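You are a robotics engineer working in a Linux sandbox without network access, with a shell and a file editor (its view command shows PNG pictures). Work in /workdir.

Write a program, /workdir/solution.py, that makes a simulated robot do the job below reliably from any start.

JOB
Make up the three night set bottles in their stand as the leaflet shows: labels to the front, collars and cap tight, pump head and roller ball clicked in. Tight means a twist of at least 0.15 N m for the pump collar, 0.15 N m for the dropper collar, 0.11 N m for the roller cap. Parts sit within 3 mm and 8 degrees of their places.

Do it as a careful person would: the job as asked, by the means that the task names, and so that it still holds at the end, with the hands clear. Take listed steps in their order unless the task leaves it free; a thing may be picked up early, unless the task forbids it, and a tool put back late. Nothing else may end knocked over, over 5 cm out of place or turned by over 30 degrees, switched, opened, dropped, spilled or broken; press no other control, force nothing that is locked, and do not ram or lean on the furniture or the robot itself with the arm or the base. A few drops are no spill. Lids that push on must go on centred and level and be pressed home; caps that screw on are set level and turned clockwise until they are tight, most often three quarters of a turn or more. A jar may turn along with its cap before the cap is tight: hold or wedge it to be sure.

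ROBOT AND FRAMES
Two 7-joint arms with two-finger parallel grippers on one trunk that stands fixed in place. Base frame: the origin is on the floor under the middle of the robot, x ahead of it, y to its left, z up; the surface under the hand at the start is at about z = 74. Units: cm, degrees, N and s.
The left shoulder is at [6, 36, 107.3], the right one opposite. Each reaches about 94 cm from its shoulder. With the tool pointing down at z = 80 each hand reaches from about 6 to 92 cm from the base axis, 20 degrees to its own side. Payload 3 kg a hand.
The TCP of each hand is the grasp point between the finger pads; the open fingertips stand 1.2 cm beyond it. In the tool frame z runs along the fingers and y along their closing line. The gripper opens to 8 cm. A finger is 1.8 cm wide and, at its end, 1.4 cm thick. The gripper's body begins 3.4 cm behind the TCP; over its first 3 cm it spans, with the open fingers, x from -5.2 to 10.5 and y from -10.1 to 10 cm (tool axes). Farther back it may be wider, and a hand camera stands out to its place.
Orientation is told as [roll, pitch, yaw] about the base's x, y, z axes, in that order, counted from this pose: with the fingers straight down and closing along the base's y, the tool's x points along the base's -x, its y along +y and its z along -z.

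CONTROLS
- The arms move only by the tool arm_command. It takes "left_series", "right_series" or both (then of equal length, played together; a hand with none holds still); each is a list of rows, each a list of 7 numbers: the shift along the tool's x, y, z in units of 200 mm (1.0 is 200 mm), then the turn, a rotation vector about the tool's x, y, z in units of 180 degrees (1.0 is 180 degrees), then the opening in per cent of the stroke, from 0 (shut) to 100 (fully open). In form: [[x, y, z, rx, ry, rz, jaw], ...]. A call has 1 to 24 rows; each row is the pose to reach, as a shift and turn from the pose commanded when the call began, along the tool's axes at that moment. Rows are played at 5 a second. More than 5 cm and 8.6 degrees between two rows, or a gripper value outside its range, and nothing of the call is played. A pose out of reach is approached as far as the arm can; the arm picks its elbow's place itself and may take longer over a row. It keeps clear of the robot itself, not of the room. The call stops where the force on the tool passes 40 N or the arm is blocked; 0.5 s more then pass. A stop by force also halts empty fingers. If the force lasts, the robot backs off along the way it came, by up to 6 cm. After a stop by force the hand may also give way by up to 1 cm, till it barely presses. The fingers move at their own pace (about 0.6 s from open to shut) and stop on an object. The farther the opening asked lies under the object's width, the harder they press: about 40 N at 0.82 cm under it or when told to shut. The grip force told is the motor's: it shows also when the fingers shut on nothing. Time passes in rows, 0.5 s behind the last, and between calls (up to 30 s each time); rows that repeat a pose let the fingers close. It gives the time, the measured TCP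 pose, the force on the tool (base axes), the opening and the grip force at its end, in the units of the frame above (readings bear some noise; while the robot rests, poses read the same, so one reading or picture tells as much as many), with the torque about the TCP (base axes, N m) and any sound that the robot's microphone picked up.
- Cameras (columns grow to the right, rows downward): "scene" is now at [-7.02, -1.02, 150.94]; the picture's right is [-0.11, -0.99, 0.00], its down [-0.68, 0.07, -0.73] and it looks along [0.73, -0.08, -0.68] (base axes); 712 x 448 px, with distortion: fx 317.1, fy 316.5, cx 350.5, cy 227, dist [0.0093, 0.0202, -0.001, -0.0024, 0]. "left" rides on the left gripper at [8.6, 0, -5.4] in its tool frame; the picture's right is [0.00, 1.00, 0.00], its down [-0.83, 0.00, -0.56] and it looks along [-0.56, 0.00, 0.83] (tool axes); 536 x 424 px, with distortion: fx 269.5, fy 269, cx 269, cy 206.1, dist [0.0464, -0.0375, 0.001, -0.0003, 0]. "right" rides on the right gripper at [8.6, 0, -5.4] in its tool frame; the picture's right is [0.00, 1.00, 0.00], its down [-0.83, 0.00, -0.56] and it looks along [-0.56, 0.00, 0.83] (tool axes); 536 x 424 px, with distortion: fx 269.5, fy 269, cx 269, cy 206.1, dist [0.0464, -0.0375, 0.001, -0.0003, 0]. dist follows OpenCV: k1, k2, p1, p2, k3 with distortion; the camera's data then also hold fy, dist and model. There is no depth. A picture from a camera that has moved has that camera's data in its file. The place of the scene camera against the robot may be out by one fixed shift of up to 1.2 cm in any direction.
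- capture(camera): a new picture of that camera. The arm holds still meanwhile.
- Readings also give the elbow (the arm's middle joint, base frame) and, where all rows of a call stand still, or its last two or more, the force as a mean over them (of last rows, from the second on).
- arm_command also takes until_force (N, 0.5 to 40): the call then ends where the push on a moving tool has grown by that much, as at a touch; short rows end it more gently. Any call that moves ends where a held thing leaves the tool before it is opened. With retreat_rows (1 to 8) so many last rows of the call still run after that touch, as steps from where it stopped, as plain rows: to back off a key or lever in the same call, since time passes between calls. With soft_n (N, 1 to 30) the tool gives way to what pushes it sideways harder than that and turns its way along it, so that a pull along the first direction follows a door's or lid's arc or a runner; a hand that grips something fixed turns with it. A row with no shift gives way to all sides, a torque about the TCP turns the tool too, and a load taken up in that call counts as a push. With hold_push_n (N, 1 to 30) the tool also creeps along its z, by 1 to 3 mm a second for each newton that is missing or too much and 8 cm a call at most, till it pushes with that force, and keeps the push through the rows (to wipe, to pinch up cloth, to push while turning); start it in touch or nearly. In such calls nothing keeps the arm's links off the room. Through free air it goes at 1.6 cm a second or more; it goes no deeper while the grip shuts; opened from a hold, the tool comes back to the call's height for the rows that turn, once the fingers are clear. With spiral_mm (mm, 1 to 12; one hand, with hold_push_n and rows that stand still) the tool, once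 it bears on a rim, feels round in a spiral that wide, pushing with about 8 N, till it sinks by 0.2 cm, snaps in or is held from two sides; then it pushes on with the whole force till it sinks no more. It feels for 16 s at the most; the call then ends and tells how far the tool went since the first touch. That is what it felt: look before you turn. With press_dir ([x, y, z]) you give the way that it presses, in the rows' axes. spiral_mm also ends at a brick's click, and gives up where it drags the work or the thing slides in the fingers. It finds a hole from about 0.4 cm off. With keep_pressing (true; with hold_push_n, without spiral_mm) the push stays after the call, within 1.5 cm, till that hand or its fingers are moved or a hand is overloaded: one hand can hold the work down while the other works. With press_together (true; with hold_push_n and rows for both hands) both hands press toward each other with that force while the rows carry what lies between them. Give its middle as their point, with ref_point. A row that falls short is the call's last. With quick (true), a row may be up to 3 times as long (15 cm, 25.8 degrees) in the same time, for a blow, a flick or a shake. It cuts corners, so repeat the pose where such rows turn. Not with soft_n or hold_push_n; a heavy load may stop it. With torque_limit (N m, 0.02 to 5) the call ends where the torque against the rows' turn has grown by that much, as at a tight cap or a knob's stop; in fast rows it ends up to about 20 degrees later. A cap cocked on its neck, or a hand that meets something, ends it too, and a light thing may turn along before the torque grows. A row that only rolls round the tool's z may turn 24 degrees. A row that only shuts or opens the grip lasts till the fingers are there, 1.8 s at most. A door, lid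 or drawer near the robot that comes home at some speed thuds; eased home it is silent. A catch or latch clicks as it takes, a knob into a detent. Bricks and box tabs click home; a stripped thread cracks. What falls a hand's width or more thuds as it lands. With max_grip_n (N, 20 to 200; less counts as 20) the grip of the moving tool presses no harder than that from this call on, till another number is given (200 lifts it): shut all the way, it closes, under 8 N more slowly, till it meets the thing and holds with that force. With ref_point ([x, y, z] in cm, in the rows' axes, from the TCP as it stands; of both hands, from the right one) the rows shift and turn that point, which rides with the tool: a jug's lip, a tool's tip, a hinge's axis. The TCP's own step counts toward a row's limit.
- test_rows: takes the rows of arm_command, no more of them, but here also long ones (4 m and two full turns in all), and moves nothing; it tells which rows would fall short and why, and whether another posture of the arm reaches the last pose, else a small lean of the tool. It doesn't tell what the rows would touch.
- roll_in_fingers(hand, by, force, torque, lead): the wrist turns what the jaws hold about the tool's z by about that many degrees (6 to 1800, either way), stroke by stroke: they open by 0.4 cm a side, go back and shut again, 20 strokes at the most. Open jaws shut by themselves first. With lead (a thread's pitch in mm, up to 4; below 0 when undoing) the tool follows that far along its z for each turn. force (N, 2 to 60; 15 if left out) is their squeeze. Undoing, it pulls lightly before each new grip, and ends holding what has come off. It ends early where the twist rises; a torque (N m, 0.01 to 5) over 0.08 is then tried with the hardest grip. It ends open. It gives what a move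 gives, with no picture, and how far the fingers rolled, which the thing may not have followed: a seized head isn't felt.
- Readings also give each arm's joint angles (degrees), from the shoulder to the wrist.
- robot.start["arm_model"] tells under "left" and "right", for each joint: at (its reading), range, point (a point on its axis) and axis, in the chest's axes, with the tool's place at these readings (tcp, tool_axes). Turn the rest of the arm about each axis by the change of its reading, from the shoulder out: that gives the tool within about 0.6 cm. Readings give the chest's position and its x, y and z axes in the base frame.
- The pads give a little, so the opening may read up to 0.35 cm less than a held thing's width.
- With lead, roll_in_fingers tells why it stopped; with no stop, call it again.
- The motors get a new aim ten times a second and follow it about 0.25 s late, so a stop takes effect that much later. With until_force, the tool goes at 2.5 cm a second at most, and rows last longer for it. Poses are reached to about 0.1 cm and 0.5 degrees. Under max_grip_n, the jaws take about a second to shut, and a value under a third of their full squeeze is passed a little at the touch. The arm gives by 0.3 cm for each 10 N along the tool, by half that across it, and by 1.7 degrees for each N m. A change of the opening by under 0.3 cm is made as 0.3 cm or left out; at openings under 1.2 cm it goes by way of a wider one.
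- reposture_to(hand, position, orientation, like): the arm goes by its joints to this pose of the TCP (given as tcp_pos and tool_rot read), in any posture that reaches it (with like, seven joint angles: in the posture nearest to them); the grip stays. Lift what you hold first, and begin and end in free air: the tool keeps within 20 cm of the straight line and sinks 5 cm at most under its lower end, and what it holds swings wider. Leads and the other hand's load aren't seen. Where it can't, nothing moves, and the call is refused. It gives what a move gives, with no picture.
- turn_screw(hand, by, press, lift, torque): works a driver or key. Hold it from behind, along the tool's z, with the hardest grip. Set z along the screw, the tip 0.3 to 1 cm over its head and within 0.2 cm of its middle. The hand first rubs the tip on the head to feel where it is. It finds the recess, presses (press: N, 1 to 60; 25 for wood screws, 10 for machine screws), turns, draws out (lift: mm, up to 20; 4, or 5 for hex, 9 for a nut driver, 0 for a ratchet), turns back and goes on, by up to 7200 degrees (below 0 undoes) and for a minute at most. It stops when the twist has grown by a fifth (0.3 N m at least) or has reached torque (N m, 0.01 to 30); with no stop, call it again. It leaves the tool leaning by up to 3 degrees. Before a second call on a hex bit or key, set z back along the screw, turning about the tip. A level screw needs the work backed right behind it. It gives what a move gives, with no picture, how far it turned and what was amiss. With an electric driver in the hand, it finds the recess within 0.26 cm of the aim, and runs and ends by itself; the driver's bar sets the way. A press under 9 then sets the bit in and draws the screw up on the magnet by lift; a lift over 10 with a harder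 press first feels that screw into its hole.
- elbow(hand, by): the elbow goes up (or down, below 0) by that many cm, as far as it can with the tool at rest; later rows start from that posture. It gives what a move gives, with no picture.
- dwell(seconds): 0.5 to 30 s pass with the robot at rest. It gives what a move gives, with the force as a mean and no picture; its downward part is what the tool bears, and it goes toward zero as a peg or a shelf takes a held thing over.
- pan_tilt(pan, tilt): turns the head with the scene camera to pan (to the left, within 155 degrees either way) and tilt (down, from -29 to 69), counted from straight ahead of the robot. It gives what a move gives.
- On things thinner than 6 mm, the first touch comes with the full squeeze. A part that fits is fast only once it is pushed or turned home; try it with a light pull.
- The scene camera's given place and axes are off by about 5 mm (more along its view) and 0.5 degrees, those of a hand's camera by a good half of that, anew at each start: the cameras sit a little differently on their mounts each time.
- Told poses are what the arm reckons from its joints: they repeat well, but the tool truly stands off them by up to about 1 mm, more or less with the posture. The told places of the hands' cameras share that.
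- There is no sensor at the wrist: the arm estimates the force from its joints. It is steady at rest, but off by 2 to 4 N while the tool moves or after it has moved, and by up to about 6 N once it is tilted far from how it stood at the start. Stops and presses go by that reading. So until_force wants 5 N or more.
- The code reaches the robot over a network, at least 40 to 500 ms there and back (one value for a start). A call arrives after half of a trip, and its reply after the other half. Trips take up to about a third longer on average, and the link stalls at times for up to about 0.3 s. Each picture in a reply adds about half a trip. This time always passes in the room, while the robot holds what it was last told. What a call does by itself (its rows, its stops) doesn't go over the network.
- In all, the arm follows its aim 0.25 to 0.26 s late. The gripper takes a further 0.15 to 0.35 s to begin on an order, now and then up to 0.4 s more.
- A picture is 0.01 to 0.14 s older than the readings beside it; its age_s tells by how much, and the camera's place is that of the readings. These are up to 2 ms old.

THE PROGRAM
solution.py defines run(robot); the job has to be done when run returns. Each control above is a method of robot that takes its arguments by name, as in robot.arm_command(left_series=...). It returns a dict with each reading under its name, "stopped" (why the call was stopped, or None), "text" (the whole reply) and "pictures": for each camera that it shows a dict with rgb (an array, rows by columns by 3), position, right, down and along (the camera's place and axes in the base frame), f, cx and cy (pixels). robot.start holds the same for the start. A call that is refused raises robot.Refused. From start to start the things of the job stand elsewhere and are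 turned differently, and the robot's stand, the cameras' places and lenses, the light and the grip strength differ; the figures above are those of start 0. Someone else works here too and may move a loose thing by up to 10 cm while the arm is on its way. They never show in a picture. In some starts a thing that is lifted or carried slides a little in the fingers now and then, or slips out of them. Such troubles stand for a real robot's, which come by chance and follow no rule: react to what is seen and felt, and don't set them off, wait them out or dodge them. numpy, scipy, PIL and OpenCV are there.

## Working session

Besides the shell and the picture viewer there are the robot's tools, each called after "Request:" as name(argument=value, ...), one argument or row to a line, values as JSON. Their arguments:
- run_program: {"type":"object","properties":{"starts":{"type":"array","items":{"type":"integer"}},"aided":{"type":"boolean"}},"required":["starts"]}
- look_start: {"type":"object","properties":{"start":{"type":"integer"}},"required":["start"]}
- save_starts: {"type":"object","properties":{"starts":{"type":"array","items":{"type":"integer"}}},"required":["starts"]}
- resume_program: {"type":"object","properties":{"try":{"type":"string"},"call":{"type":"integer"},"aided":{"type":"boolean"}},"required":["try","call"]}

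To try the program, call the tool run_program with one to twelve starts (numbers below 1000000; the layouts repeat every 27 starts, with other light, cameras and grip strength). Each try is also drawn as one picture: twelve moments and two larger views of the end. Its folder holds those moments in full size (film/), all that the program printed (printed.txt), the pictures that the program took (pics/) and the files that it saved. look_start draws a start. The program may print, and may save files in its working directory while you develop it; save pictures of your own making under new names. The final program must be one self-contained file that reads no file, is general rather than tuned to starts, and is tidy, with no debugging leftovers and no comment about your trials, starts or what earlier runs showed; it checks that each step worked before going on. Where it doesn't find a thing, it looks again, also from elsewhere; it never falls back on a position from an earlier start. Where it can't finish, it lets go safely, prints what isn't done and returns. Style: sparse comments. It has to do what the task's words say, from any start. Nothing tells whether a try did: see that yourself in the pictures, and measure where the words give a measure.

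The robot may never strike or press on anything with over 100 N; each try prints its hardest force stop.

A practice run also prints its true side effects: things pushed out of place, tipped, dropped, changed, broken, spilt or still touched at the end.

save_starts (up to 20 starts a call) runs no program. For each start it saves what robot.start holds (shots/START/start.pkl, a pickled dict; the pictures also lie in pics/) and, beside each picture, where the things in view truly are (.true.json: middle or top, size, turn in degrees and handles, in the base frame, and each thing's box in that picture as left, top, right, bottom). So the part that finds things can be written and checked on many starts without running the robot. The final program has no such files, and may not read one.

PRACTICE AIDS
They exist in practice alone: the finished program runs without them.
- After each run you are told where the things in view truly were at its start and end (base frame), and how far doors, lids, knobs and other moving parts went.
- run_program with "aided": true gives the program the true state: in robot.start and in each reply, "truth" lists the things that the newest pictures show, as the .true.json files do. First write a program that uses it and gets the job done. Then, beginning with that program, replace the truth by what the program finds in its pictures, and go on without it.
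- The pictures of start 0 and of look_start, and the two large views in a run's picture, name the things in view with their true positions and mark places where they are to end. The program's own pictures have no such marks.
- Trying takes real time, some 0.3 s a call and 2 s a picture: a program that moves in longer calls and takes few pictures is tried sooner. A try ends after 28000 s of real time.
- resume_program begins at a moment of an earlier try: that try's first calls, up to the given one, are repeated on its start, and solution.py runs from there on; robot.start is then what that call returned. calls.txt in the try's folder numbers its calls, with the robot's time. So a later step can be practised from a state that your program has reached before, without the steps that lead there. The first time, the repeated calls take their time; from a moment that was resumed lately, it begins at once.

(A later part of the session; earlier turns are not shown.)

```bash
cd /workdir; cat dev/core.py dev/shapes.py dev/dbg.py
```

```text
import copy
import math
from collections import namedtuple
from functools import cached_property

import numpy as np
import cv2
from scipy.spatial.transform import Rotation

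UP = np.array([0.0, 0.0, 1.0])
TOOL_DOWN = np.diag([-1.0, 1.0, -1.0])
TABLE = 74.0

# Colours as log(R/G), log(B/G): the table's wood as a camera sees it, the others against that wood, with their spreads.
WOOD = np.array([0.12, -0.32, 4.85], np.float32)
PAINTS = {"wood": (0.0, 0.0, 0.05, 0.08), "teal": (-0.38, 0.34, 0.08, 0.06), "grey": (-0.1, 0.235, 0.055, 0.065),
          "pink": (0.29, 0.34, 0.08, 0.07), "brown": (0.39, -0.3, 0.09, 0.2), "green": (-0.62, -0.04, 0.2, 0.09),
          "gold": (0.12, -0.64, 0.06, 0.16), "crimson": (0.55, 0.45, 0.08, 0.07)}


def turn(rotvec):
    return cv2.Rodrigues(np.radians(np.asarray(rotvec, float)))[0]


def about_z(angle):
    return turn(UP * angle)


def unit(v):
    return v / np.maximum(np.linalg.norm(v, axis=-1, keepdims=True), 1e-9)


def apart(a, b):
    return math.hypot(a[0] - b[0], a[1] - b[1])


def wrap(angle):
    return (angle + 180) % 360 - 180


class Shape:
    """Edges and opaque solids of a thing, in its own frame.

    An edge sample with a radius stands for the silhouette of a rod of that radius."""

    def __init__(self):
        self.points, self.tangents, self.radii = np.zeros((0, 3)), np.zeros((0, 3)), np.zeros(0)
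        self.boxes, self.rods, self.spots = [], [], []

    def spot(self, paint, points, weight=1.0):
        """Points that show this paint from above; with a weight under 0, points that don't."""
        self.spots.append((paint, np.array(points, float), weight))

    @cached_property
    def surface(self):
        u = unit(np.cross(self.tangents, np.eye(3)[np.abs(self.tangents).argmin(1)])) * self.radii[:, None]
        v = np.cross(self.tangents, u)
        points = np.vstack([self.points + u * math.cos(a) + v * math.sin(a) for a in np.arange(4) * np.pi / 4])
        return points[np.unique(np.round(points / 0.2), axis=0, return_index=True)[1]]

    @cached_property
    def bounds(self):
        return np.array([self.surface.min(0), self.surface.max(0)])

    def edge(self, points, tangents, radius):
        for r in (radius, -radius) if radius else (0,):
            self.points = np.vstack([self.points, points])
            self.tangents = np.vstack([self.tangents, np.broadcast_to(tangents, points.shape)])
            self.radii = np.r_[self.radii, np.full(len(points), r)]

    def line(self, a, b, radius=0, step=0.2):
        a, b = np.array(a, float), np.array(b, float)
        n = max(2, int(np.linalg.norm(b - a) / step + 0.37))
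        self.edge(a + (b - a) * ((np.arange(n) + 0.5) / n)[:, None], unit(b - a), radius)

    def loop(self, corners, radius=0, step=0.2):
        for a, b in zip(corners, corners[1:] + corners[:1]):
            self.line(a, b, radius, step)

    def ring(self, r, z, radius=0, at=(0, 0), n=32):
        self.edge(circle(r, z, n) + (*at, 0), np.cross(UP, circle(1, 0, n)), radius)

    def rod(self, r, z0, z1, at=(0, 0), rims=(True, True), step=0.15):
        self.line((*at, z0 + 0.05), (*at, z1 - 0.05), r, step)
        for z, drawn in zip((z0, z1), rims):
            if drawn:
                self.ring(r, z, at=at)
        self.rods.append((*at, r, z0, z1))

    def block(self, low, high, r, step=0.25):
        """A box whose edges are rounded by r."""
        low, high = np.array(low, float), np.array(high, float)
        ends = np.array([low + r, high - r])
        for axis in range(3):
            for i, j in ((0, 0), (0, 1), (1, 0), (1, 1)):
                a, b = ends.copy()
                u, v = (axis + 1) % 3, (axis + 2) % 3
                a[u] = b[u] = ends[i, u]
                a[v] = b[v] = ends[j, v]
                self.line(a, b, r, step)
            lo, hi = ends.copy()
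            lo[axis], hi[axis] = low[axis], high[axis]
            self.boxes.append((lo, hi))


def circle(r, z, n=8):
    a = np.arange(n) * 2 * np.pi / n
    return np.c_[r * np.cos(a), r * np.sin(a), np.full(n, z)]


def rectangle(x0, x1, y0, y1, z):
    return [(x0, y0, z), (x1, y0, z), (x1, y1, z), (x0, y1, z)]


def front_rectangle(half, y, z0, z1):
    return [(-half, y, z0), (half, y, z0), (half, y, z1), (-half, y, z1)]


class Body:
    def __init__(self, shape, pos, axes):
        self.shape, self.pos, self.axes = shape, np.array(pos, float), np.array(axes, float)

    def world(self, local):
        return self.pos + np.asarray(local, float) @ self.axes.T

    def moved(self, shift=0.0, spin=0.0):
        return Body(self.shape, self.pos + shift, self.axes @ about_z(spin))

    @property
    def yaw(self):
        return math.degrees(math.atan2(self.axes[1, 0], self.axes[0, 0]))

    @property
    def tilt(self):
        return math.degrees(math.acos(min(self.axes[2, 2], 1)))

    def outline(self, eye):
        s = self.shape
        points, tangents = self.world(s.points), s.tangents @ self.axes.T
        to_eye = eye - points
        to_eye -= tangents * (to_eye * tangents).sum(1, keepdims=True)
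        sine = np.clip(np.abs(s.radii) / np.maximum(np.linalg.norm(to_eye, axis=1), 1e-6), 0, 1)
        to_eye = unit(to_eye)
        side = np.cross(tangents, to_eye) * (s.radii * np.sqrt(1 - sine ** 2))[:, None]
        return points + side + to_eye * (np.abs(s.radii) * sine)[:, None], tangents

    def hides(self, points, eye, margin):
        """Which points this body, grown by margin, covers as seen from eye."""
        start = (points - self.pos) @ self.axes
        way = (eye - points) @ self.axes
        way[np.abs(way) < 1e-9] = 1e-9
        hidden = np.zeros(len(points), bool)
        for low, high in self.shape.boxes:
            a, b = (low - margin - start) / way, (high + margin - start) / way
            hidden |= np.maximum(np.minimum(a, b).max(1), 0) < np.minimum(np.maximum(a, b).min(1), 1)
        flat = (way[:, :2] ** 2).sum(1)
        for x, y, r, z0, z1 in self.shape.rods:
            offset = start[:, :2] - (x, y)
            mid = -(offset * way[:, :2]).sum(1) / flat
            half = np.sqrt(np.maximum(mid ** 2 - ((offset ** 2).sum(1) - (r + margin) ** 2) / flat, 0))
            a, b = (z0 - margin - start[:, 2]) / way[:, 2], (z1 + margin - start[:, 2]) / way[:, 2]
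            enter = np.maximum(np.maximum(mid - half, np.minimum(a, b)), 0)
            hidden |= enter < np.minimum(np.minimum(mid + half, np.maximum(a, b)), 1)
        return hidden


class View:
    """A picture with its camera; mount is the camera's shift (cm) and turn (degrees) in its own axes."""

    def __init__(self, picture, mount, blockers=()):
        self.rgb = np.ascontiguousarray(picture["rgb"])
        self.told_eye = np.array(picture["position"], float)
        u, _, vt = np.linalg.svd(np.array([picture[k] for k in ("right", "down", "along")], float))
        self.told_axes = u @ vt
        self.focal = np.array([picture["f"], picture.get("fy", picture["f"])], float)
        self.centre = np.array([picture["cx"], picture["cy"]], float)
        self.dist = np.array(picture.get("dist", np.zeros(5)), float)
        self.size = np.array(self.rgb.shape[1::-1])
        self.blockers = list(blockers)
        self.tone = cv2.GaussianBlur(np.sqrt(self.rgb.astype(np.float32) + 10), (0, 0), 0.6)
        self.slopes, self.paints = {}, {}
        self.mount(mount)

    def mount(self, mount):
        self.eye = self.told_eye + mount[:3] @ self.told_axes
        self.axes = turn(mount[3:]) @ self.told_axes

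    def bare(self):
        view = copy.copy(self)
        view.blockers = []
        return view

    def project(self, points):
        p = (points - self.eye) @ self.axes.T
        depth = np.maximum(p[..., 2], 1e-3)
        x, y = np.clip(p[..., 0] / depth, -1.6, 1.6), np.clip(p[..., 1] / depth, -1.2, 1.2)
        k1, k2, p1, p2, k3 = self.dist
        r2 = x * x + y * y
        gain = 1 + r2 * (k1 + r2 * (k2 + r2 * k3))
        bent = np.stack([x * gain + 2 * p1 * x * y + p2 * (r2 + 2 * x * x),
                         y * gain + 2 * p2 * x * y + p1 * (r2 + 2 * y * y)], -1)
        bent[(p[..., 2] < 1) | (r2 > 2.2)] = 9
        return bent * self.focal + self.centre

    def rays(self, pixels):
        pixels = (np.asarray(pixels, float).reshape(-1, 1, 2) - self.centre) / self.focal
        flat = cv2.undistortPoints(pixels, np.eye(3), self.dist)[:, 0]
        return np.c_[flat, np.ones(len(flat))] @ self.axes

    def on_level(self, pixels, z):
        rays = self.rays(pixels)
        return self.eye + rays * ((z - self.eye[2]) / np.minimum(rays[:, 2:], -1e-3))

    def inside(self, pixels, border=3):
        return ((pixels > border) & (pixels < self.size - 1 - border)).all(-1)

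    def sample(self, image, pixels):
        grid = pixels.reshape(len(pixels), -1, 2).astype(np.float32)
        values = cv2.remap(image, grid, None, cv2.INTER_LINEAR, borderMode=cv2.BORDER_REPLICATE)
        return values.reshape(pixels.shape[:-1] + image.shape[2:])

    def paint(self, name):
        """For each pixel, how likely it is to show this paint."""
        if not self.paints:
            red, green, blue = np.log(cv2.GaussianBlur(self.rgb.astype(np.float32), (0, 0), 0.7) + 6).transpose(2, 0, 1)
            tint = np.dstack([red - green, blue - green, green])
            table = self.project(grid(((55, 100), 50, 0), 0.7) + TABLE * UP)
            table = tint[tuple(table[self.inside(table)].astype(int).T[::-1])]
            wood = table[(np.abs(table - WOOD) < (0.14, 0.15, 1.2)).all(1)]
            u, v, light = (tint - (np.median(wood, 0) if len(wood) > 60 else WOOD)).transpose(2, 0, 1)
            fits = {key: np.exp(-0.5 * (((u - u0) / su) ** 2 + ((v - v0) / sv) ** 2)) for key, (u0, v0, su, sv) in PAINTS.items()}
            total = sum(fits.values()) + 0.03
            self.paints.update({key: value / total for key, value in fits.items()})
            grey = self.paints["grey"]
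            self.paints.update(white=grey * np.clip((light + 1.3) / 0.7, 0, 1), silver=grey * np.clip((light + 2.0) / 0.5, 0, 1),
                               black=np.clip((-1.3 - light) / 0.4, 0, 1) * np.clip(2 * grey + 0.3, 0, 1))
        return self.paints[name]

    def paint_score(self, body, shifts):
        """How well the body's paint would match the picture at each shift."""
        score = np.zeros(len(shifts))
        for paint, points, weight in body.shape.spots:
            for part in np.array_split(np.arange(len(shifts)), len(shifts) // 20000 + 1):
                pixels = self.project(body.world(points) + shifts[part, None])
                score[part] += weight * (self.sample(self.paint(paint), pixels) * self.inside(pixels, 0)).mean(1)
        return score

    def edges_of(self, body, others=()):
        """Indices, pixels and normals of the body's edge samples that are in plain sight."""
        points, tangents = body.outline(self.eye)
        pixels = self.project(points)
        along = (self.project(points + 0.02 * tangents) - pixels) / 0.02
        scale = self.focal[0] / np.linalg.norm(points - self.eye, axis=1)
        seen = self.inside(pixels) & (np.linalg.norm(along, axis=1) > 0.3 * scale)
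        seen &= ~body.hides(points, self.eye, -0.012)
        for other in others:
            if other is not body:
                seen &= ~other.hides(points, self.eye, -0.012)
        for blocker in self.blockers:
            if blocker.shape is not body.shape:
                seen &= ~blocker.hides(points, self.eye, 0.1)
        index = np.flatnonzero(seen)
        return index, pixels[index], unit(along[index]) @ np.array([[0, 1.0], [-1, 0]])

    def edge_score(self, body, shifts, blur=1.0, others=(), most=160):
        """How well the body's edges would lie on the picture's at each shift, and how many were tried."""
        if blur not in self.slopes:
            smooth = cv2.GaussianBlur(self.tone, (0, 0), blur)
            gx, gy = (cv2.Sobel(smooth, -1, k, 1 - k, scale=(0.6 + blur) / 8) for k in (1, 0))
            self.slopes[blur] = np.dstack([(gx * gx - gy * gy).sum(2), (2 * gx * gy).sum(2)])
        index, _, normals = self.edges_of(body, others)
        count = len(index)
        if count < 5:
            return np.zeros(len(shifts)), 0
        some = np.unique(np.linspace(0, count - 1, most).astype(int))
        (nx, ny), points = normals[some].T, body.outline(self.eye)[0][index[some]]
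        scores = []
        for part in np.array_split(shifts, len(shifts) // 2000 + 1):
            pixels = self.project(points + part[:, None])
            slope = self.sample(self.slopes[blur], pixels)
            across = np.sqrt(np.maximum(slope[..., 0] * (nx * nx - ny * ny) + slope[..., 1] * 2 * nx * ny, 0))
            scores.append((across / (across + 0.6) * self.inside(pixels)).mean(1))
        return np.concatenate(scores), count

    def nearest_edges(self, pixels, normals, reach):
        """Offset along each normal to the likeliest edge within reach, and that edge's strength."""
        steps = np.arange(-reach - 1.5, reach + 1.6, 0.5)
        line = pixels[:, None] + normals[:, None] * steps[:, None]
        sideways = normals[:, None, ::-1] * (1, -1)
        profile = sum(self.sample(self.tone, line + k * sideways) for k in (-1, 0, 1)) / 3
        slope = np.linalg.norm(profile[:, 2:] - profile[:, :-2], axis=2)
        left, mid, right = slope[:, :-2], slope[:, 1:-1], slope[:, 2:]
        steps = steps[2:-2]
        score = np.where((mid >= left) & (mid > right), np.minimum(mid, 1.5) * np.exp(-(steps / reach) ** 2), 0)
        pick = np.arange(len(pixels)), score.argmax(1)
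        left, mid, right = left[pick], mid[pick], right[pick]
        offset = steps[pick[1]] + 0.25 * (right - left) / np.maximum(2 * mid - left - right, 1e-6)
        return offset, np.where(score[pick] > 0, mid, 0)


def adjust(place, spread, pairs, others=(), reaches=(6, 4, 3, 2, 2, 1.5)):
    """Moves the parameters that place() applies till the bodies' edges lie on those in the views.

    Returns the parameters and the share of the edge samples that were matched."""
    spread = np.asarray(spread, float)
    x = np.zeros(len(spread))
    share = 0.0
    for reach in reaches:
        place(x)
        found = []
        for view, body in pairs:
            index, pixels, normals = view.edges_of(body, others)
            if len(index):
                offset, strength = view.nearest_edges(pixels, normals, reach)
                found.append((view, body, index, pixels, normals, offset, strength))
        if not found:
            return x, 0.0
        offset = np.concatenate([f[5] for f in found])
        trust = np.clip((np.concatenate([f[6] for f in found]) - 0.15) / 0.5, 0, 1)
        slopes = np.zeros((len(offset), len(x)))
        for k, step in enumerate(np.eye(len(x)) * 1e-3):
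            place(x + step)
            slopes[:, k] = np.concatenate([((view.project(body.outline(view.eye)[0][index]) - pixels) * normals).sum(1)
                                           for view, body, index, pixels, normals, _, _ in found]) / 1e-3
        change = np.zeros(len(x))
        for _ in range(6):
            weight = trust / (1 + ((offset - slopes @ change) / (0.3 * reach)) ** 2) ** 2
            change = np.linalg.solve(slopes.T @ (slopes * weight[:, None]) + np.diag(spread ** -2),
                                     slopes.T @ (weight * offset) - x / spread ** 2)
        x = x + change
        share = float(np.mean((np.abs(offset - slopes @ change) < 0.8) * trust))
    place(x)
    return x, share


def grid(spans, step):
    """Shifts within the given half spans, or (low, high) pairs, along three axes."""
    spans = [span if np.ndim(span) else (-span, span) for span in spans]
    ticks = [np.arange(math.ceil(low / step - 1e-6), math.floor(high / step + 1e-6) + 1) * step for low, high in spans]
    return np.stack(np.meshgrid(*ticks, indexing="ij"), -1).reshape(-1, 3)


def scores_at(pairs, shifts, blur=1.0, others=()):
    tried = [view.edge_score(body, shifts, blur, others) for view, body in pairs]
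    return sum(score * count for score, count in tried) / max(sum(count for _, count in tried), 1)


STAND_TOP, STAND_HALF, POCKET_FLOOR, TRAY_HALF, TRAY_FLOOR = 2.8, (10.0, 3.8), 0.8, (13.5, 8.0), 0.4
# pocket's place along the stand, half width, shoulder, neck radius, bore radius, height, label (half width, foot, top)
BOTTLES = {"lotion bottle": (-6.4, 1.9, 8.6, 1.2, 0.72, 10.0, (1.52, 2.37, 7.21)),
           "serum bottle": (0.0, 1.6, 6.6, 0.89, 0.57, 8.0, (1.22, 2.39, 6.03)),
           "eye gel bottle": (6.0, 1.3, 5.8, 0.79, 0.52, 7.2, (0.92, 2.37, 5.23))}
# outer radius, height, radius of the hole
CAPS = {"pump collar": (1.6, 1.75, 0.62), "dropper collar": (1.3, 1.8, 0.62), "roller cap": (1.2, 3.15, 0)}
# parts that stand in a holder: its height over the table and its radius
HOLDERS = {"pump stem": (8.4, 0.95), "pipette": (6.6, 0.8), "roller ball": (1.4, 0.95)}
ROUND = (*CAPS, *HOLDERS)
# In the leaflet's order: what each part goes on and how high it sits there, how far over that seat it meets it and
# a light touch leaves it, and the height, width and force of the grip on it.
Part = namedtuple("Part", "base seat entry rest grip width force")
PARTS = {"stand": Part(None, 0.0, 0.3, 0.0, 2.4, 2.9, 40),
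         "lotion bottle": Part("stand", POCKET_FLOOR, 2.0, 0.0, 7.2, 3.8, 30),
         "serum bottle": Part("stand", POCKET_FLOOR, 2.0, 0.0, 5.9, 3.2, 30),
         "eye gel bottle": Part("stand", POCKET_FLOOR, 2.0, 0.0, 5.0, 2.6, 30),
         "pump stem": Part("lotion bottle", 10.0, 7.8, 0.9, 1.5, 1.2, 30),
         "pump collar": Part("pump stem", -1.25, 1.2, 0.0, 1.4, 3.2, 30),
         "pump head": Part("pump stem", 1.5, 1.1, 0.45, 1.4, 1.8, 40),
         "pipette": Part("serum bottle", 8.0, 6.0, 0.0, 1.6, 1.2, 30),
         "dropper collar": Part("serum bottle", 6.75, 2.95, 0.75, 1.6, 2.6, 30),
         "roller ball": Part("eye gel bottle", 7.2, 0.8, 0.1, 1.5, 1.5, 40),
         "roller cap": Part("eye gel bottle", 6.0, 1.2, 0.7, 2.0, 2.4, 30)}
STAND_WALLS = (-3.05, 3.15)
# The hand in its tool frame: a finger, counted from its pad's face, and the body with its bracket and camera.
FINGER_BOXES = np.array([((-0.9, -0.03, -0.65), (0.9, 1.4, 0.9)), ((-0.9, 0.9, -1.6), (0.9, 2.1, -0.65)),
                         ((-1.0, 1.3, -2.4), (1.0, 2.8, -1.5)), ((-1.1, 1.4, -5), (1.1, 3.3, -2.3))])
PALM_BOXES = np.array([((-1.7, 0, -5), (1.7, 10.1, -3.4)), ((-2.4, 0, -15), (2.4, 10.1, -5)),
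                       ((-5.2, 0, -15), (0, 1.6, -4.3)), ((0, 0, -15), (10.5, 2.5, -4.5))])


def make_stand():
    s = Shape()
    hx, hy = STAND_HALF
    s.loop(rectangle(-hx + 0.02, hx - 0.02, -hy, hy, STAND_TOP), step=0.4)
    s.loop(front_rectangle(4.52, -hy, 0.89, 2.31), step=0.4)
    s.boxes.append((np.array([-hx, -hy, 0]), np.array([hx, hy, STAND_TOP])))
    for at, half, *_ in BOTTLES.values():
        pocket = half + 0.045
        s.loop(rectangle(at - pocket, at + pocket, -pocket, pocket, STAND_TOP))
    along = np.linspace(-9.2, 9.2, 7)
    s.spot("white", [(x, y, STAND_TOP) for x in along for y in (-2.9, 2.9)] + [(x, 0, STAND_TOP) for x in (-9.2, -3, 3, 8.7)])
    s.spot("white", [(x, y, STAND_TOP) for x in along for y in (-6, 6)] + [(x, y, STAND_TOP) for x in (-12, 12) for y in (-2, 0, 2)], -1)
    return s


def make_tray():
    s = Shape()
    hx, hy = TRAY_HALF
    for k in (1, -1):
        s.line((1 - hx, k * (hy - 0.15), 1.2), (hx - 1, k * (hy - 0.15), 1.2), 0.15, 0.6)
        s.line((k * (hx - 0.15), 1 - hy, 1.2), (k * (hx - 0.15), hy - 1, 1.2), 0.15, 0.6)
    for margin, weight in ((-0.9, 1), (0.9, -1)):
        x, y = hx + margin, hy + margin
        s.spot("teal", [(t * x, k * y, 1) for t in np.linspace(-0.85, 0.85, 7) for k in (1, -1)]
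               + [(k * x, t * y, 1) for t in np.linspace(-0.75, 0.75, 5) for k in (1, -1)], weight)
    return s


def make_bottle(half, shoulder, neck, bore, height, label, paint):
    s = Shape()
    s.block((-half + 0.015, -half + 0.015, 0), (half - 0.015, half - 0.015, shoulder), 0.25)
    s.rod(neck, shoulder, height - 0.04, rims=(False, True))
    s.ring(bore, height - 0.04)
    s.loop(front_rectangle(label[0], -half - 0.005, *label[1:]))
    s.spot(paint, np.vstack([circle(half - 0.25, shoulder), circle(neck - 0.15, height - 0.1), circle(half - 0.4, 0.5)]))
    s.spot(paint, circle(half * 1.4 + 1.3, shoulder), -0.5)
    return s


def make_shapes():
    """The things as the leaflet draws them: z up, the front along -y. Inserts count from their seating face."""
    shapes = {"stand": make_stand(), "tray": make_tray()}
    for (name, sizes), paint in zip(BOTTLES.items(), ("pink", "brown", "green")):
        shapes[name] = make_bottle(*sizes[1:], paint)
    for (name, (radius, height, hole)), paint in zip(CAPS.items(), ("gold", "white", "silver")):
        s = shapes[name] = Shape()
        s.rod(radius, 0, height)
        s.spot(paint, circle((radius + hole) / 2, height, 12) if hole else np.vstack([circle(0.3, height, 6), circle(0.95, height)]))
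        s.spot(paint, circle(radius + 1.0, height, 12), -0.7)
        if hole:
            s.ring(hole, height)
    s = shapes["pump stem"] = Shape()
    s.rod(1.14, 0, 0.2)
    s.rod(0.6, 0.2, 1.4, rims=(False, True))
    s.rod(0.28, 1.4, 2.6, rims=(False, True))
    s.rod(0.55, -3.0, 0, rims=(False, False))
    s.rod(0.17, -7.8, -3.5, rims=(False, False))
    s.spot("white", np.vstack([circle(0.85, 0.2), np.outer((0.6, 1.0, 1.4, 1.9, 2.3), UP)]))
    s.spot("white", circle(2.4, 0.8), -0.7)
    s = shapes["pipette"] = Shape()
    s.rod(0.83, 0, 0.12, rims=(True, False))
    s.rod(0.59, 0.12, 2.6, rims=(False, False))
    s.ring(0.001, 2.6, 0.59, n=8)
    s.rod(0.3, -5.2, 0, rims=(False, False))
    s.spot("black", np.vstack([circle(0.3, z, 4) for z in (0.4, 1.2, 2.0, 2.7)]))
    s.spot("black", circle(2.2, 1.6), -0.7)
    s = shapes["roller ball"] = Shape()
    s.rod(0.755, 0, 0.88)
    s.ring(0.45, 0.88)
    s.rod(0.52, -0.8, 0, rims=(True, False))
    s.spot("silver", np.vstack([circle(0.55, 0.8), [(0, 0, 1.1)]]))
    s.spot("silver", circle(1.2, 0.8, 12), -1)
    s = shapes["pump head"] = Shape()
    s.rod(0.9, 0, 1.72)
    s.block((-0.35, -2.39, 1.15), (0.35, -0.8, 1.7), 0.08, 0.15)
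    s.spot("crimson", circle(0.6, 1.6), 0.7)
    s.spot("crimson", [(0, y, 1.5) for y in (-1.3, -1.7, -2.1)], 0.3)
    for name, (height, radius) in HOLDERS.items():
        s = shapes[name + " holder"] = Shape()
        s.rod(radius, -height, -0.02)
    s = shapes["pad"] = Shape()
    for x, z, end in ((0.87, 0.85, 1.3), (0.87, -0.65, 0.83), (-0.87, -0.65, 0.83)):
        s.line((x, 0.25, z), (x, end, z), step=0.1)
    s.line((0.87, 0.93, -0.55), (0.87, 0.93, 0.75), step=0.1)
    s.line((0.87, 1.415, -0.45), (0.87, 1.415, 0.75), step=0.1)
    s = shapes["finger"] = Shape()
    s.boxes = list(FINGER_BOXES)
    return shapes


SHAPES = make_shapes()


def fit(body, views, shift, tilt=0.0, spin=0.0, others=(), frame=np.eye(3), pivot=(0, 0, 0), reaches=(3, 2, 2, 1.5)):
    """Refines a body's pose; shift (cm) and tilt, spin (degrees) are the doubts along and about the frame's axes."""
    point, axes = body.world(pivot), body.axes.copy()

    def place(x):
        body.axes = turn(frame @ x[3:]) @ axes
        body.pos = point + frame @ x[:3] - body.axes @ pivot

    spread = np.maximum(np.r_[np.broadcast_to(shift, 3), np.broadcast_to(tilt, 2), spin], 1e-4)
    return adjust(place, spread, [(view, body) for view in views], others, reaches)[1]


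import pickle as _pk, time as _time, builtins as _bi
np.set_printoptions(suppress=True, linewidth=200, precision=2)
_LOG = open("log.txt", "w")
_N = [0]
_TR = {}
_JOB = [None]; _TZ = [0]
NAMES={'bottle stand':'stand','dropper pipette':'pipette','left serum tray':'left tray','right serum tray':'right tray'}
def log(*a):
    _bi.print(f"[{_N[0]}]", *a, file=_LOG, flush=True)
def print(*a):
    log("!!", *a); MAX_TROUBLES[0] -= 1
    if str(a[0]).startswith("Not done"): _bi.print(*a)
def seed_truth(t):
    t = t or []
    for x in (t if isinstance(t, list) else t["things"]): _TR[NAMES.get(x["name"], x["name"])] = dict(x, n=_N[0])
_call = Arm.call
class Abort(BaseException): pass
LIMIT = [2400]; _T0 = []; MAX_TROUBLES = [6]
def _dcall(self, control, **k):
    _N[0] += 1
    if not _T0: _T0.append(self.readings["t"])
    if self.readings["t"] - _T0[0] > LIMIT[0] or MAX_TROUBLES[0] < 0: raise Abort()
    try: r = _call(self, control, **k)
    except Trouble as e: log("  CALL FAILED", control, e); raise
    seed_truth(r.get("truth"))
    if "torque_limit" in k: _TZ[0] = self.twist
    opts = {a: b for a, b in k.items() if not a.endswith("_series")}
    extra = [l for l in r["text"].split("\n") if not l.startswith(("t:", "left_", "right_", "chest", "head pan", "left joints", "right joints", "pictures"))]
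    if control != "capture":
        log(f"  {r['t']:.0f}s {self.side[0]} {control[:4]}{len(k.get(self.side + '_series', []))} {opts or ''} p{self.pos} r{r[self.side + '_tool_rot']} F{r[self.side + '_ft_force']} Tz{r[self.side + '_ft_torque'][2]} g{self.gap}/{r[self.side + '_grasp_force']}", *extra)
    else:
        p = r["pictures"][k["camera"]]; j = _JOB[0]
        state = dict(things={n: (b.pos, b.axes) for n, b in j.things.items()}, mounted=list(j.mounted), hold=self.hold and (self.hold.name, self.hold.offset, self.hold.axes), level=self.level)
        _pk.dump((dict(p, rgb=cv2.imencode(".png", p["rgb"])[1]), dict({a: b for a, b in self.readings.items() if a not in ("pictures", "text", "arm_model")}, state=state), self.side, self.mount, self.eye_in_tool), open(f"v{_N[0]:04d}.pkl", "wb"))
        log("  capture", k["camera"])
    return r
Arm.call = _dcall
def truth_body(name):
    t = _TR[name]; p = np.array(t["centre"], float); R = about_z(t["yaw"])
    p[2] -= {"stand": 1.4, "lotion bottle": 5, "serum bottle": 4, "eye gel bottle": 3.6, "pump collar": .9, "dropper collar": .9, "roller cap": 1.6, "pump head": .9, "pump stem": -2.6, "pipette": -1.4, "roller ball": .3}.get(name, p[2] - 74)
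    if name == "pump head": p += R @ [0, .75, 0]
    return Body(None, p, R)
def err(name, body):
    if name not in _TR or body is None: return f"{None if body is None else body.pos}"
    t = truth_body(name)
    return f"{body.pos} e{body.pos - t.pos}" + ("" if name in ROUND else f" eyaw {wrap(body.yaw - t.yaw):.1f}") + f" tilt {body.tilt:.1f}/{_TR[name].get('tilt')}" + (" STALE" if _TR[name]["n"] < _N[0] - 3 else "")
_LAST = {}
def _note(fname):
    f = globals()[fname]
    def g(*a, **k):
        r = f(*a, **k); _LAST.setdefault(fname, []).append(round(float(r), 2)); return r
    globals()[fname] = g
for _f in ("fit", "likeness", "calibrate_on_stand", "calibrate_on_pads"): _note(_f)
def _hook(cls, m, after=None):
    f = getattr(cls, m, None)
    if f is None: return
    def g(self, *a, **k):
        names = [x for x in a if isinstance(x, str)]; saved = dict(_LAST); _LAST.clear()
        if after is None: log("==", m, *names)
        try: r = f(self, *a, **k)
        except Trouble:
            if after: log("-- FAILED", m, *names, {a: b[-4:] for a, b in _LAST.items()})
            raise
        if after: log("--", m, *names, after(self, r, *a), *[f"{a[:4]}{b[-4:]}" for a, b in _LAST.items()])
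        _LAST.clear(); _LAST.update(saved)
        return r
    setattr(cls, m, g)
for _m in ("survey", "bring_stand_near", "fit_part", "search", "let_go", "screw", "start_thread", "level_collar", "click_in", "press_again", "put_down", "stand_up"): _hook(Job, _m)
_hook(Job, "calibrate", lambda j, r, a: f"{a.side} {a.mount} {err('stand', j.stand)}")
_hook(Job, "find_things", lambda j, r, a, c, v: "".join(f"\n     {n} {j.scores.get(n, 0):.2f} {err(n, b)}" for n, b in j.things.items() if apart(b.pos, c) < 20 and 'holder' not in n))
_hook(Job, "measure", lambda j, r, a, n: err(n, j.things[n]))
_hook(Job, "still_there", lambda j, r, n, v: r)
_hook(Job, "find_stand", lambda j, r, a: err("stand", j.stand))
_hook(Job, "track_stand", lambda j, r, *a: f"{r} {err('stand', j.stand)}")
_hook(Job, "inspect", lambda j, r, a, n: " | ".join(f"{m[:7]} {err(m, j.things[m])}" for m in j.mounted if bottle_of(m) == bottle_of(n)))
_hook(Job, "check_load", lambda j, r, a, v: f"{a.hold.name} {r} {err(a.hold.name, a.load)}")
_hook(Job, "lower", lambda j, r, a, g, rest: f"{a.hold.name} left {a.load.pos[2] - g.pos[2]:.2f} {a.load.pos - g.pos}")
_hook(Job, "sits", lambda j, r, a, n, *x: f"{r} miss {j.things[n].pos - j.place_of(n).pos} {err(n, j.things[n])}")
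def _t(n): t = _TR.get(n, {}); return f"true {t.get('centre')} y{t.get('yaw')} t{t.get('tilt')}"
def _tt(a):
    if _TR: a.look()
    return (f"rel {(_TR['pump stem']['yaw'] - _TR['lotion bottle']['yaw']) % 22.5} " if _TR else "") + " | ".join(f"{_TR[n]['centre'][2]} y{_TR[n]['yaw']} t{_TR[n]['tilt']}" for n in ("pump collar", "pump stem", "lotion bottle") if n in _TR)
_hook(Job, "feel_collar", lambda j, r, a: f"{r:.2f} {_tt(a)}")
_hook(Job, "let_slip_in", lambda j, r, a, h, s: f"{h:.2f} {s:.1f} {r} {a.sounds} {_tt(a)}")
_hook(Job, "stroke", lambda j, r, a, n, *x: f"{x} {r[0]:.0f} {r[1]} Tz {_TZ[0]} {a.sounds}")
_hook(Job, "thread_left", lambda j, r, a, n: f"{r:.2f} {_t(n)} stand {_TR.get('stand', {}).get('yaw')}")
_hook(Job, "pick", lambda j, r, a, n, g: f"{a.side} yaw {a.yaw:.0f} pitch {math.degrees(math.asin(a.axes[2, 0])):.0f} gap {a.gap}")
_init = Job.__init__
def _dinit(self, robot):
    _init(self, robot); _JOB[0] = self; seed_truth(robot.start.get("truth"))
Job.__init__ = _dinit
_run = run
def run(robot):
    try: _run(robot)
    except Abort: log("ABORTED"); _bi.print("ABORTED")
    except Exception as e:
        import traceback; log(traceback.format_exc()); _bi.print("CRASH", repr(e)[:200])
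    log("END", *[f"\n  {n} {t['centre']} y{t['yaw']} t{t.get('tilt')}" for n, t in _TR.items()])
```

```bash
cd /workdir; cat dev/calib.py dev/find.py; cat dev/t25.py dev/t27.py dev/off.py dev/tr.py dev/mkres.py dev/build.sh
```

```text
def snap(body, views, spans, step, turns=((0, 0, 0),), others=(), frame=np.eye(3), pivot=(0, 0, 0)):
    """Moves the body to the best of a grid of shifts and turns, given in the frame's axes."""
    point, shifts, best = body.world(pivot), grid(spans, step) @ frame.T, (-1, None, None)
    pixel = np.linalg.norm(point - views[0].eye) / views[0].focal[0]
    blur = float(np.clip(round(step / pixel) / 2, 1, 4))
    for spin in turns:
        axes = turn(frame @ spin) @ body.axes
        trial = Body(body.shape, point - axes @ pivot, axes)
        scores = scores_at([(view, trial) for view in views], shifts, blur, [o for o in others if o is not body])
        if scores.max() > best[0]:
            best = scores.max(), trial.pos + shifts[scores.argmax()], axes
    score, body.pos, body.axes = best
    return score


def spins(span, step):
    return [(0, 0, angle) for angle in np.arange(-span, span + 1e-6, step)]


def calibrate_on_pads(arm, view):
    """Finds where the camera really sits from the open fingers in its picture."""
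    bare = view.bare()
    bare.mount(np.zeros(6))
    shifts = grid((0.9, 0.9, 1.1), 0.06)
    scores = scores_at([(bare, pad) for pad in view.pads], -shifts @ bare.axes, 1.0)
    start = np.r_[shifts[scores.argmax()], 0, 0, 0]
    x, share = adjust(lambda x: bare.mount(start + np.r_[x, 0, 0, 0]), [0.3] * 3, [(bare, pad) for pad in view.pads], (), (3, 2, 2, 1.5))
    arm.mount = start + np.r_[x, 0, 0, 0]
    view.mount(arm.mount)
    return share


def calibrate_on_stand(arm, views, stand, others=()):
    """Refines the camera's mount and the stand's pose together, from views round the stand."""
    bare = [view.bare() for view in views]
    pos, axes, start = stand.pos.copy(), stand.axes.copy(), arm.mount.copy()

    def place(x):
        for view in views + bare:
            view.mount(start + x[:6])
        stand.pos, stand.axes = pos + x[6:9], about_z(x[9]) @ axes

    pairs = [(view, stand) for view in views] + [(view, pad) for view in bare for pad in view.pads]
    x, share = adjust(place, [0.3] * 3 + [0.4] * 3 + [0.5] * 3 + [3], pairs, others, (6, 4, 4, 3, 3, 2, 2, 1.5))
    arm.mount = start + x[:6]
    return share


def likely_places(shape, views, centre, radius, step, yaws, count):
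    """The best few upright poses by paint alone, within radius of centre and at its height."""
    shifts = grid((radius, radius, 0), step)
    shifts = shifts[np.linalg.norm(shifts, axis=1) <= radius]
    scores = np.array([np.mean([view.paint_score(Body(shape, centre, about_z(yaw)), shifts) for view in views], 0) for yaw in yaws])
    best, places = scores.max(0), []
    for _ in range(count):
        k = best.argmax()
        if best[k] < 0.15:
            break
        places.append(Body(shape, centre + shifts[k], about_z(yaws[scores[:, k].argmax()])))
        best[np.linalg.norm(shifts - shifts[k], axis=1) < max(1.2, 8 * step - 2)] = 0
    return places


def likeness(body, views, others=()):
    """How well both the paint and the edges of a body match the views, from 0 to about 0.7."""
    here = np.zeros((1, 3))
    paint = np.mean([view.paint_score(body, here) for view in views])
    return float(max(paint, 0) * scores_at([(view, body) for view in views], here, 1.0, others)[0])


def turn_label_right(name, body, views):
    """Takes as a bottle's front the side that shows most white and lines of print; a side not seen counts as unsure."""
    _, half, *_, (width, foot, top) = BOTTLES[name]
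    x, z = np.meshgrid(np.linspace(-0.55, 0.55, 15) * width, np.linspace(foot + 0.3, top - 0.2, 32))
    sides = [body.moved(spin=90 * k) for k in range(4)]
    evidence = []
    for side in sides:
        points, total, weight = side.world(np.dstack([x, np.full_like(x, -half), z])), 0.0, 0.05
        for view in views:
            pixels = view.project(points)
            if view.inside(pixels).all():
                facing = max(-unit(view.eye - points.mean((0, 1))) @ side.axes[:, 1] - 0.1, 0)
                lines = np.log(view.sample(view.tone, pixels).mean((1, 2)))
                lines -= np.polyval(np.polyfit(z[:, 0], lines, 3), z[:, 0])
                total += facing * (0.5 * view.sample(view.paint("white"), pixels).mean() + 30 * lines.std() - 0.15)
                weight += facing
        evidence.append(total / weight)
    body.axes = sides[int(np.argmax(evidence))].axes


def holder_of(name, body):
    return [Body(SHAPES[name + " holder"], body.pos, np.eye(3))] if name in HOLDERS else []


def refine(name, body, views, span=0.6, others=()):
    """Sets an upright body onto the edges nearby; returns the share of its edges that match."""
    others = [*others, *holder_of(name, body)]
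    snap(body, views, (span, span, 0), span / 6, spins(0, 1) if name in ROUND else spins(9 * span, 3 * span), others)
    return fit(body, views, (0.3, 0.3, 0.05), 0, 0 if name in ROUND else 3, others)


def locate(name, views, centre, radius, floor, taken=()):
    """The upright thing that matches best within radius of centre, off the places taken, and its likeness."""
    shape, best = SHAPES[name], (None, 0.0)
    big = name in ("stand", "tray")
    rise = HOLDERS[name][0] - TRAY_FLOOR if name in HOLDERS else 0
    yaws = np.arange(0, 180, 5) if big else np.arange(0, 360, 30) if name == "pump head" else [0]
    middle = np.r_[centre[:2], floor(centre) + rise]
    for body in likely_places(shape, views, middle, radius, 0.6 if big else 0.3, yaws, 1 if big else 5):
        if any(np.linalg.norm(body.pos[:2] - place[:2]) < 1.9 for place in taken):
            continue
        body.pos[2] = floor(body.pos) + rise
        if name in BOTTLES:
            snap(body, views, (0.6, 0.6, 0), 0.2, spins(45, 6))
            turn_label_right(name, body, views)
        if name == "pump head":
            snap(body, views, (0.45, 0.45, 0), 0.15, spins(30, 6))
        for trial in [body] + [Body(shape, body.pos, about_z(body.yaw + 180))] * (name == "stand"):
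            refine(name, trial, views, 1.2 if big else 0.6)
            score = likeness(trial, views, holder_of(name, trial))
            if score > best[1]:
                best = trial, score
    return best
FILES=['core.py','shapes.py','arm.py','calib.py','find.py','bench.py','job.py']
exec(open('off.py').read())
out=[]
for f in sorted(glob.glob('/workdir/runs/069_start*/log.txt')):
    run=f.split('/')[-2]; rows=[]
    for l in open(f,errors='ignore'):
        w=l.split()
        if len(w)>2 and w[1]=='REST': rows.append((int(w[3]),float(w[4]),float(w[8])))
    res=[]
    for n,z,t in rows[:25]+[r for r in rows[25:] if r[1]>85.55][:2]:
        v=getview(run+'/',n); st=v.arm.readings['state']
        th={k:Body(SHAPES[k.split()[-1] if k in TRAYS else k],*p) for k,p in st['things'].items()}
        c=th['pump collar'].moved(); others=[th[k] for k in ('stand',*st['mounted'][:-1])]
        seat=th['lotion bottle'].world((0,0,8.75))
        c=Body(c.shape,seat+.9*UP,th['stand'].axes)
        sc=snap(c,[v],(.1,.1,(-.4,.6)),.05,others=others)
        sh=fit(c,[v],(.1,.1,.1),3,0,others)
        res.append((z,t,sc,sh,c.pos[2]-seat[2],c.tilt))
    r=np.array(res); 
    for name,m in (('loose',(r[:,0]>85.29)&(r[:,0]<85.55)),('caught',r[:,0]<85.29),('cocked',r[:,0]>85.55)):
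        if m.any(): print(run,name,m.sum(),'share',r[m,3].min().round(2),r[m,3].max().round(2),'h',r[m,4].min().round(2),np.median(r[m,4]).round(2),r[m,4].max().round(2),'tilt',r[m,5].max().round(1),r[m,1].max())
import glob,re,sys,numpy as np
np.set_printoptions(linewidth=200,suppress=True,precision=2)
R=[]
for f in sorted(glob.glob('/workdir/runs/%s_start*/log.txt'%sys.argv[1])):
    st=int(f.split('start')[1].split('/')[0]); ev=[]
    for l in open(f,errors='ignore'):
        m=re.match(r"\[(\d+)\] -- (let_slip_in|feel_collar|stroke pump collar) (.*)",l)
        if m: ev.append((int(m[1]),m[2],m[3]))
    s=''; prev=None
    for i,(n,k,t) in enumerate(ev):
        if k=='let_slip_in':
            w=t.split(); j=w.index('rel'); h,spin,held=float(w[0]),float(w[1]),w[2]=='True'; rel,z=float(w[j+1]),float(w[j+2])
            nx=ev[i+1][2].split() if i+1<len(ev) and ev[i+1][1]=='feel_collar' else None
            z2=float(nx[3]) if nx else 0; g=float(nx[0]) if nx else 0
            at=(prev+spin)%22.5 if prev is not None else -1
            R.append((st,h,at,rel,z<85.29,z2<85.29 and z2>0,held,g,n))
        if k=='feel_collar': prev=float(t.split()[2])
R=np.array(R,float); np.save('/tmp/R.npy',R); print(len(R), 'caught',R[:,4].sum(),'survived',R[:,5].sum(),'held',R[:,6].sum())
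for st in np.unique(R[:,0]):
    r=R[R[:,0]==st]; print(int(st),len(r),'caught',[(int(x[8]),round(x[2]),x[3],'S' if x[5] else '',x[7] if x[5] else '') for x in r[r[:,4]==1].tolist()])
for lo in np.arange(0,22.5,2.5):
    m=(R[:,2]>=lo)&(R[:,2]<lo+2.5); print(f"at {lo} n{m.sum()} caught {R[m,4].sum()} surv {R[m,5].sum()} after", np.histogram(R[m,3],np.arange(0,23,2.5))[0])
# offline loader of program parts
import pickle,glob,os,sys,time
exec(''.join(open('/workdir/dev/'+f).read() for f in FILES))
from lv import loadv
from mont import mont
np.set_printoptions(suppress=True,linewidth=200,precision=3)
class FakeArm(Arm):
    def __init__(s,st,side,mount=None,eye=(8.6,0,-5.4)): s.hold=None; s.readings=st; s.side=side; s.sign=1 if side=='left' else -1; s.mount=np.zeros(6) if mount is None else mount; s.eye_in_tool=np.array(eye)
    def call(s,c,**k): return {'pictures':{s.side:s.pic}}
def getview(run,n,mount=None):
    run=sorted(glob.glob('/workdir/runs/'+(run[:-1] if run.endswith('/') else run+'*')))[0]
    p,st,side,m,eye=loadv(run,n); a=FakeArm(st,side,m if mount is None else mount,eye); a.pic=p; v=a.look(); v.arm=a; return v
def oldview(f,side,mount=None):
    p,tr,st=pickle.load(open(f,'rb')); st['truth']=tr; a=FakeArm(st,side,mount); a.pic=p; v=a.look(); v.arm=a; return v
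NAMES={'bottle stand':'stand','dropper pipette':'pipette'}
def truths(st):
    t=st['truth']; out={}
    for x in (t if isinstance(t,list) else t['things']):
        n=NAMES.get(x['name'],x['name']); p=np.array(x['centre'],float); p[2]=x['foot_top_z'][0]; R=about_z(x['yaw'])
        if n=='pump head': p+=R@[0,.75,0]
        p[2]+={'pump stem':7.8,'pipette':6.0,'roller ball':.8}.get(n,0); out[n]=Body(SHAPES.get(n),p,R)
    return out
def draw(view,bodies,others=(),scale=3,crop=None,gamma=.7):
    im=(255*(view.rgb[...,::-1]/255.)**gamma).astype(np.uint8)
    im=cv2.resize(im,None,fx=scale,fy=scale,interpolation=cv2.INTER_CUBIC); allp=[np.zeros((0,2))]
    for b in bodies:
        i,px,n=view.edges_of(b,others); allp.append(px)
        for q in px: cv2.circle(im,tuple(np.round(((q+.5)*scale-.5)*8).astype(int)),6,(0,255,255),-1,cv2.LINE_AA,3)
    if crop:
        a=np.vstack(allp); c=(a.min(0)+a.max(0))/2 if len(a) else view.size/2
        x,y=np.clip(c-np.array(crop)/2,0,view.size-crop).astype(int)
        im=im[y*scale:(y+crop[1])*scale,x*scale:(x+crop[0])*scale]
    return cv2.rotate(im,cv2.ROTATE_180)
import sys, glob, pickle
run, lo, hi = sys.argv[1], int(sys.argv[2]), int(sys.argv[3]); names = sys.argv[4:]
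for f in sorted(glob.glob(f"/workdir/runs/{run}/v*.pkl")):
    n = int(f[-8:-4])
    if lo <= n <= hi:
        r = pickle.load(open(f, "rb"))[1]; t = r.get("truth") or []
        t = t if isinstance(t, list) else t["things"]
        print(n, *[f"{x['name'][:8]} {x['centre']} {x['foot_top_z']} y{x['yaw']} t{x.get('tilt')} |" for x in t if any(k in x["name"] for k in names)])
"""mkres.py RUN CALL X.py : solution.py that resumes with the job's state as of the last capture before CALL and runs X.py's experiment(job)"""
import sys, glob, pickle, subprocess, numpy as np
run, call, x = sys.argv[1], int(sys.argv[2]), sys.argv[3]
caps = [f for f in sorted(glob.glob(f"/workdir/runs/{run}/v*.pkl")) if int(f[-8:-4]) <= call]
arms = {}
for f in caps[::-1]:
    p, r, side, mount, eye = pickle.load(open(f, "rb"))
    if f == caps[-1]: state = r["state"]
    if side not in arms and f != caps[0]: arms[side] = (list(map(float, mount)), list(map(float, eye)), float(r["state"]["level"]))
    if len(arms) == 2: break
start = pickle.load(open(f"/workdir/shots/{int(run.split('start')[1]) % 27}/start.pkl", "rb"))
tol = lambda v: np.asarray(v).tolist()
model = {s: {k: tol(v) for k, v in m.items()} for s, m in start["arm_model"].items() if s in ("left", "right")}
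things = {n: (tol(p), tol(a)) for n, (p, a) in state["things"].items()}
hold = state["hold"] and (state["hold"][0], tol(state["hold"][1]), tol(state["hold"][2]))
open("/workdir/dev/res.py", "w").write(f'''
_ARMS = {arms!r}
_MODEL = {model!r}
_THINGS = {things!r}
def _run(robot):
    class P:
        start = dict(robot.start, arm_model=_MODEL, pictures={{s: dict(position=np.zeros(3)) for s in ("left", "right")}})
        def __getattr__(self, k): return getattr(robot, k)
    job = Job(P())
    for a in job.arms:
        m, e, a.level = _ARMS[a.side]; a.mount, a.eye_in_tool = np.array(m), np.array(e)
        a.opening = 0.0 if a.readings[a.side + "_grasp_force"] > 5 else a.gap
    job.things = {{n: Body(SHAPES[n.split()[-1] if n in TRAYS else n], p, x) for n, (p, x) in _THINGS.items()}}
    job.mounted = {state["mounted"]!r}
    job.scores = {{n: 0.4 for n in job.things}}
    job.old_hold = {hold!r}
    experiment(job)
def TT(a, *names):
    a.look(); log("TRUE", *[f"{{n[:8]}} {{_TR[n]['centre']}} {{_TR[n]['foot_top_z']}} y{{_TR[n]['yaw']}} t{{_TR[n]['tilt']}} |" for n in names or ("pump collar", "pump stem", "lotion bottle")])
''')
subprocess.run(["/workdir/dev/mk.sh", "dbg.py", "res.py", x])
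print(state["mounted"], hold and hold[0])
#!/bin/bash
cd /workdir/dev; cat "$@" > ../solution.py; python3 -m py_compile ../solution.py
```

```bash
cd /workdir/dev; cat x9.py; time python3 t25.py
```

```text
def start_thread(self, a):
    LIMIT[0] = 1900
    rng = np.random.default_rng(int(a.pos[0] * 1000))
    self.inspect(a, "pump collar")
    bottle = self.things["lotion bottle"]
    log("INSPECTED", *bottle.world((0, 0, 10)), self.stand.yaw)
    A = tool_axes(self.stand.yaw + 90); X, Y = self.stand.axes[:, 0], self.stand.axes[:, 1]
    a.opening = 2.4
    P = bottle.world((0, 0, 12.95)); P[2] = a.level + 13.75
    self.travel(a, P + 3 * UP, A); a.move(P + .5 * UP, A, 1.5, until_force=10); a.settle(P, A, within=.05)
    def T(): return " ".join(f"{_TR[n]['centre'][2]} {_TR[n]['foot_top_z'][0]} {_TR[n]['foot_top_z'][1]} {_TR[n]['yaw']} {_TR[n]['tilt']}" for n in ("pump collar", "pump stem", "lotion bottle"))
    for k in range(200):
        v = a.look(); n0 = _N[0]
        b = bottle.moved(); sb = fit(b, [v], (.1, .03, .03), 0, 1, self.assembly[:1] + self.assembly[-2:], frame=self.stand.axes)
        c = self.things["pump collar"].moved(); sc = fit(c, [v], (.1, .05, .1), 2, 0, self.assembly[:-1], frame=self.stand.axes)
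        bottle.pos += X * ((b.pos - bottle.pos) @ X)
        P[:2] = bottle.world((0, 0, 10))[:2]
        log("REST", k, n0, T(), "|", f"{sb:.2f} {sc:.2f}", (c.pos - b.world((0, 0, 8.75))) @ self.stand.axes, f"{c.tilt:.1f}")
        t = _TR["pump collar"]; caught = t["centre"][2] < 85.29
        if _TR["lotion bottle"]["tilt"] > 5: break
        if t["centre"][2] > 85.55 or t["tilt"] > 8:
            log("COCKED", k); a.shift(3 * UP); self.level_collar(a); a.opening = 2.4
            self.travel(a, P + 3 * UP, A); a.move(P + .5 * UP, A, 1.5, until_force=10); a.settle(P, A, within=.05); continue
        touch = rng.random() < .25 and not caught
        dx = rng.uniform(-.09, .09); dy = rng.uniform(-.12, .12) * (rng.random() < .5); tilt = rng.uniform(-3, 3) * (rng.random() < .5); h = rng.uniform(2, 5)
        if touch: a.opening = 1.9; a.touch_down(87.3); a.shift(.3 * UP)
        a.settle(P, A, within=.04); a.grip(20); at, gap, R0 = a.pos, a.gap, a.axes
        a.shift(1.2 * UP, .6); a.look(); log("LIFT", k, _N[0], int(caught), T())
        if _TR["lotion bottle"]["centre"][2] > 79.95:
            a.shift(-1.15 * UP, .3); a.open(4.8); a.look(); log("HELD", k, T())
            Q = P - 1.75 * UP; a.move(Q + UP * .3, A, 1); a.settle(Q, A, within=.05); a.grip(20); a.shift(.5 * UP, .25)
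            for j in range(20):
                a.play([(UP * .0, UP * 4)] * 2); a.look(); log("UNDO", a.yaw, a.twist, T())
                if _TR["lotion bottle"]["centre"][2] < 79.9: break
            a.shift(-.3 * UP, .15); a.open(4.8); a.move(P + UP * .5, A); a.opening = 2.4; a.settle(P, A, within=.05); continue
        R = turn(X * tilt); foot = at - 3.2 * UP
        top = foot + R @ (3.2 * UP) + X * ((P - at) @ X + dx) + Y * dy + h * UP
        a.move(top, R @ R0, 2); a.settle(top, R @ R0, within=.04)
        f1 = a.pos + a.axes @ (R0.T @ (-3.2 * UP))
        log("DROP", k, int(touch), f"{h:.2f} {gap}", *np.round([(at - P) @ X, (at - P) @ Y, (f1 - P) @ X, (f1 - foot) @ Y, rotvec(a.axes @ R0.T) @ X, rotvec(a.axes @ A.T) @ Y, rotvec(a.axes @ A.T) @ X], 3))
        a.opening = 1.9; a.stay(1); a.opening = 2.4
        a.move(P + UP * .3, A, 2)
    raise Abort()
Job.start_thread = start_thread
069_start0 loose 22 share 0.22 0.88 h 0.48 0.59 1.11 tilt 3.3 6.0
069_start0 caught 3 share 0.19 0.77 h 0.5 0.69 0.84 tilt 0.5 0.0
069_start11 loose 21 share 0.71 0.83 h 0.85 0.93 1.07 tilt 3.5 5.0
069_start11 caught 4 share 0.75 0.8 h 0.69 0.71 0.73 tilt 0.6 0.0
069_start14 loose 22 share 0.53 0.78 h 0.59 0.66 0.88 tilt 3.3 5.0
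069_start14 caught 3 share 0.67 0.78 h 0.48 0.48 0.5 tilt 0.6 0.0
069_start16 loose 20 share 0.54 0.83 h 0.79 0.88 1.22 tilt 4.4 6.0
069_start16 caught 5 share 0.69 0.82 h 0.7 0.76 0.83 tilt 0.8 0.0
069_start19 loose 24 share 0.56 0.83 h 0.7 0.75 0.95 tilt 3.6 5.0
069_start19 caught 1 share 0.66 0.66 h 0.7 0.7 0.7 tilt 0.5 0.0
069_start2 loose 22 share 0.69 0.86 h 0.78 0.85 1.02 tilt 4.1 6.0
069_start2 caught 3 share 0.75 0.83 h 0.65 0.71 0.72 tilt 0.4 0.0
069_start21 loose 22 share 0.67 0.82 h 0.77 0.83 1.11 tilt 3.6 6.0
069_start21 caught 3 share 0.75 0.81 h 0.66 0.68 0.69 tilt 0.5 0.0
069_start24 loose 24 share 0.55 0.85 h 0.8 0.87 1.26 tilt 3.8 7.0
069_start24 caught 1 share 0.77 0.77 h 0.66 0.66 0.66 tilt 0.4 0.0
069_start24 cocked 2 share 0.16 0.22 h 0.51 0.6 0.68 tilt 0.9 37.0
069_start3 loose 20 share 0.53 0.71 h 0.84 0.91 1.01 tilt 3.2 5.0
069_start3 caught 5 share 0.56 0.64 h 0.67 0.68 0.76 tilt 0.7 0.0
069_start5 loose 23 share 0.55 0.89 h 0.82 0.87 1.27 tilt 3.7 5.0
069_start5 caught 2 share 0.67 0.85 h 0.65 0.7 0.74 tilt 0.4 0.0
069_start7 loose 20 share 0.28 0.75 h 0.79 0.88 1.05 tilt 3.7 6.0
069_start7 caught 5 share 0.65 0.77 h 0.68 0.7 0.74 tilt 0.9 0.0
069_start9 loose 20 share 0.58 0.83 h 0.74 0.79 1.01 tilt 3.6 5.0
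069_start9 caught 5 share 0.78 0.85 h 0.61 0.62 0.64 tilt 0.5 0.0
real	0m11.786s
user	0m9.518s
sys	0m1.578s
```

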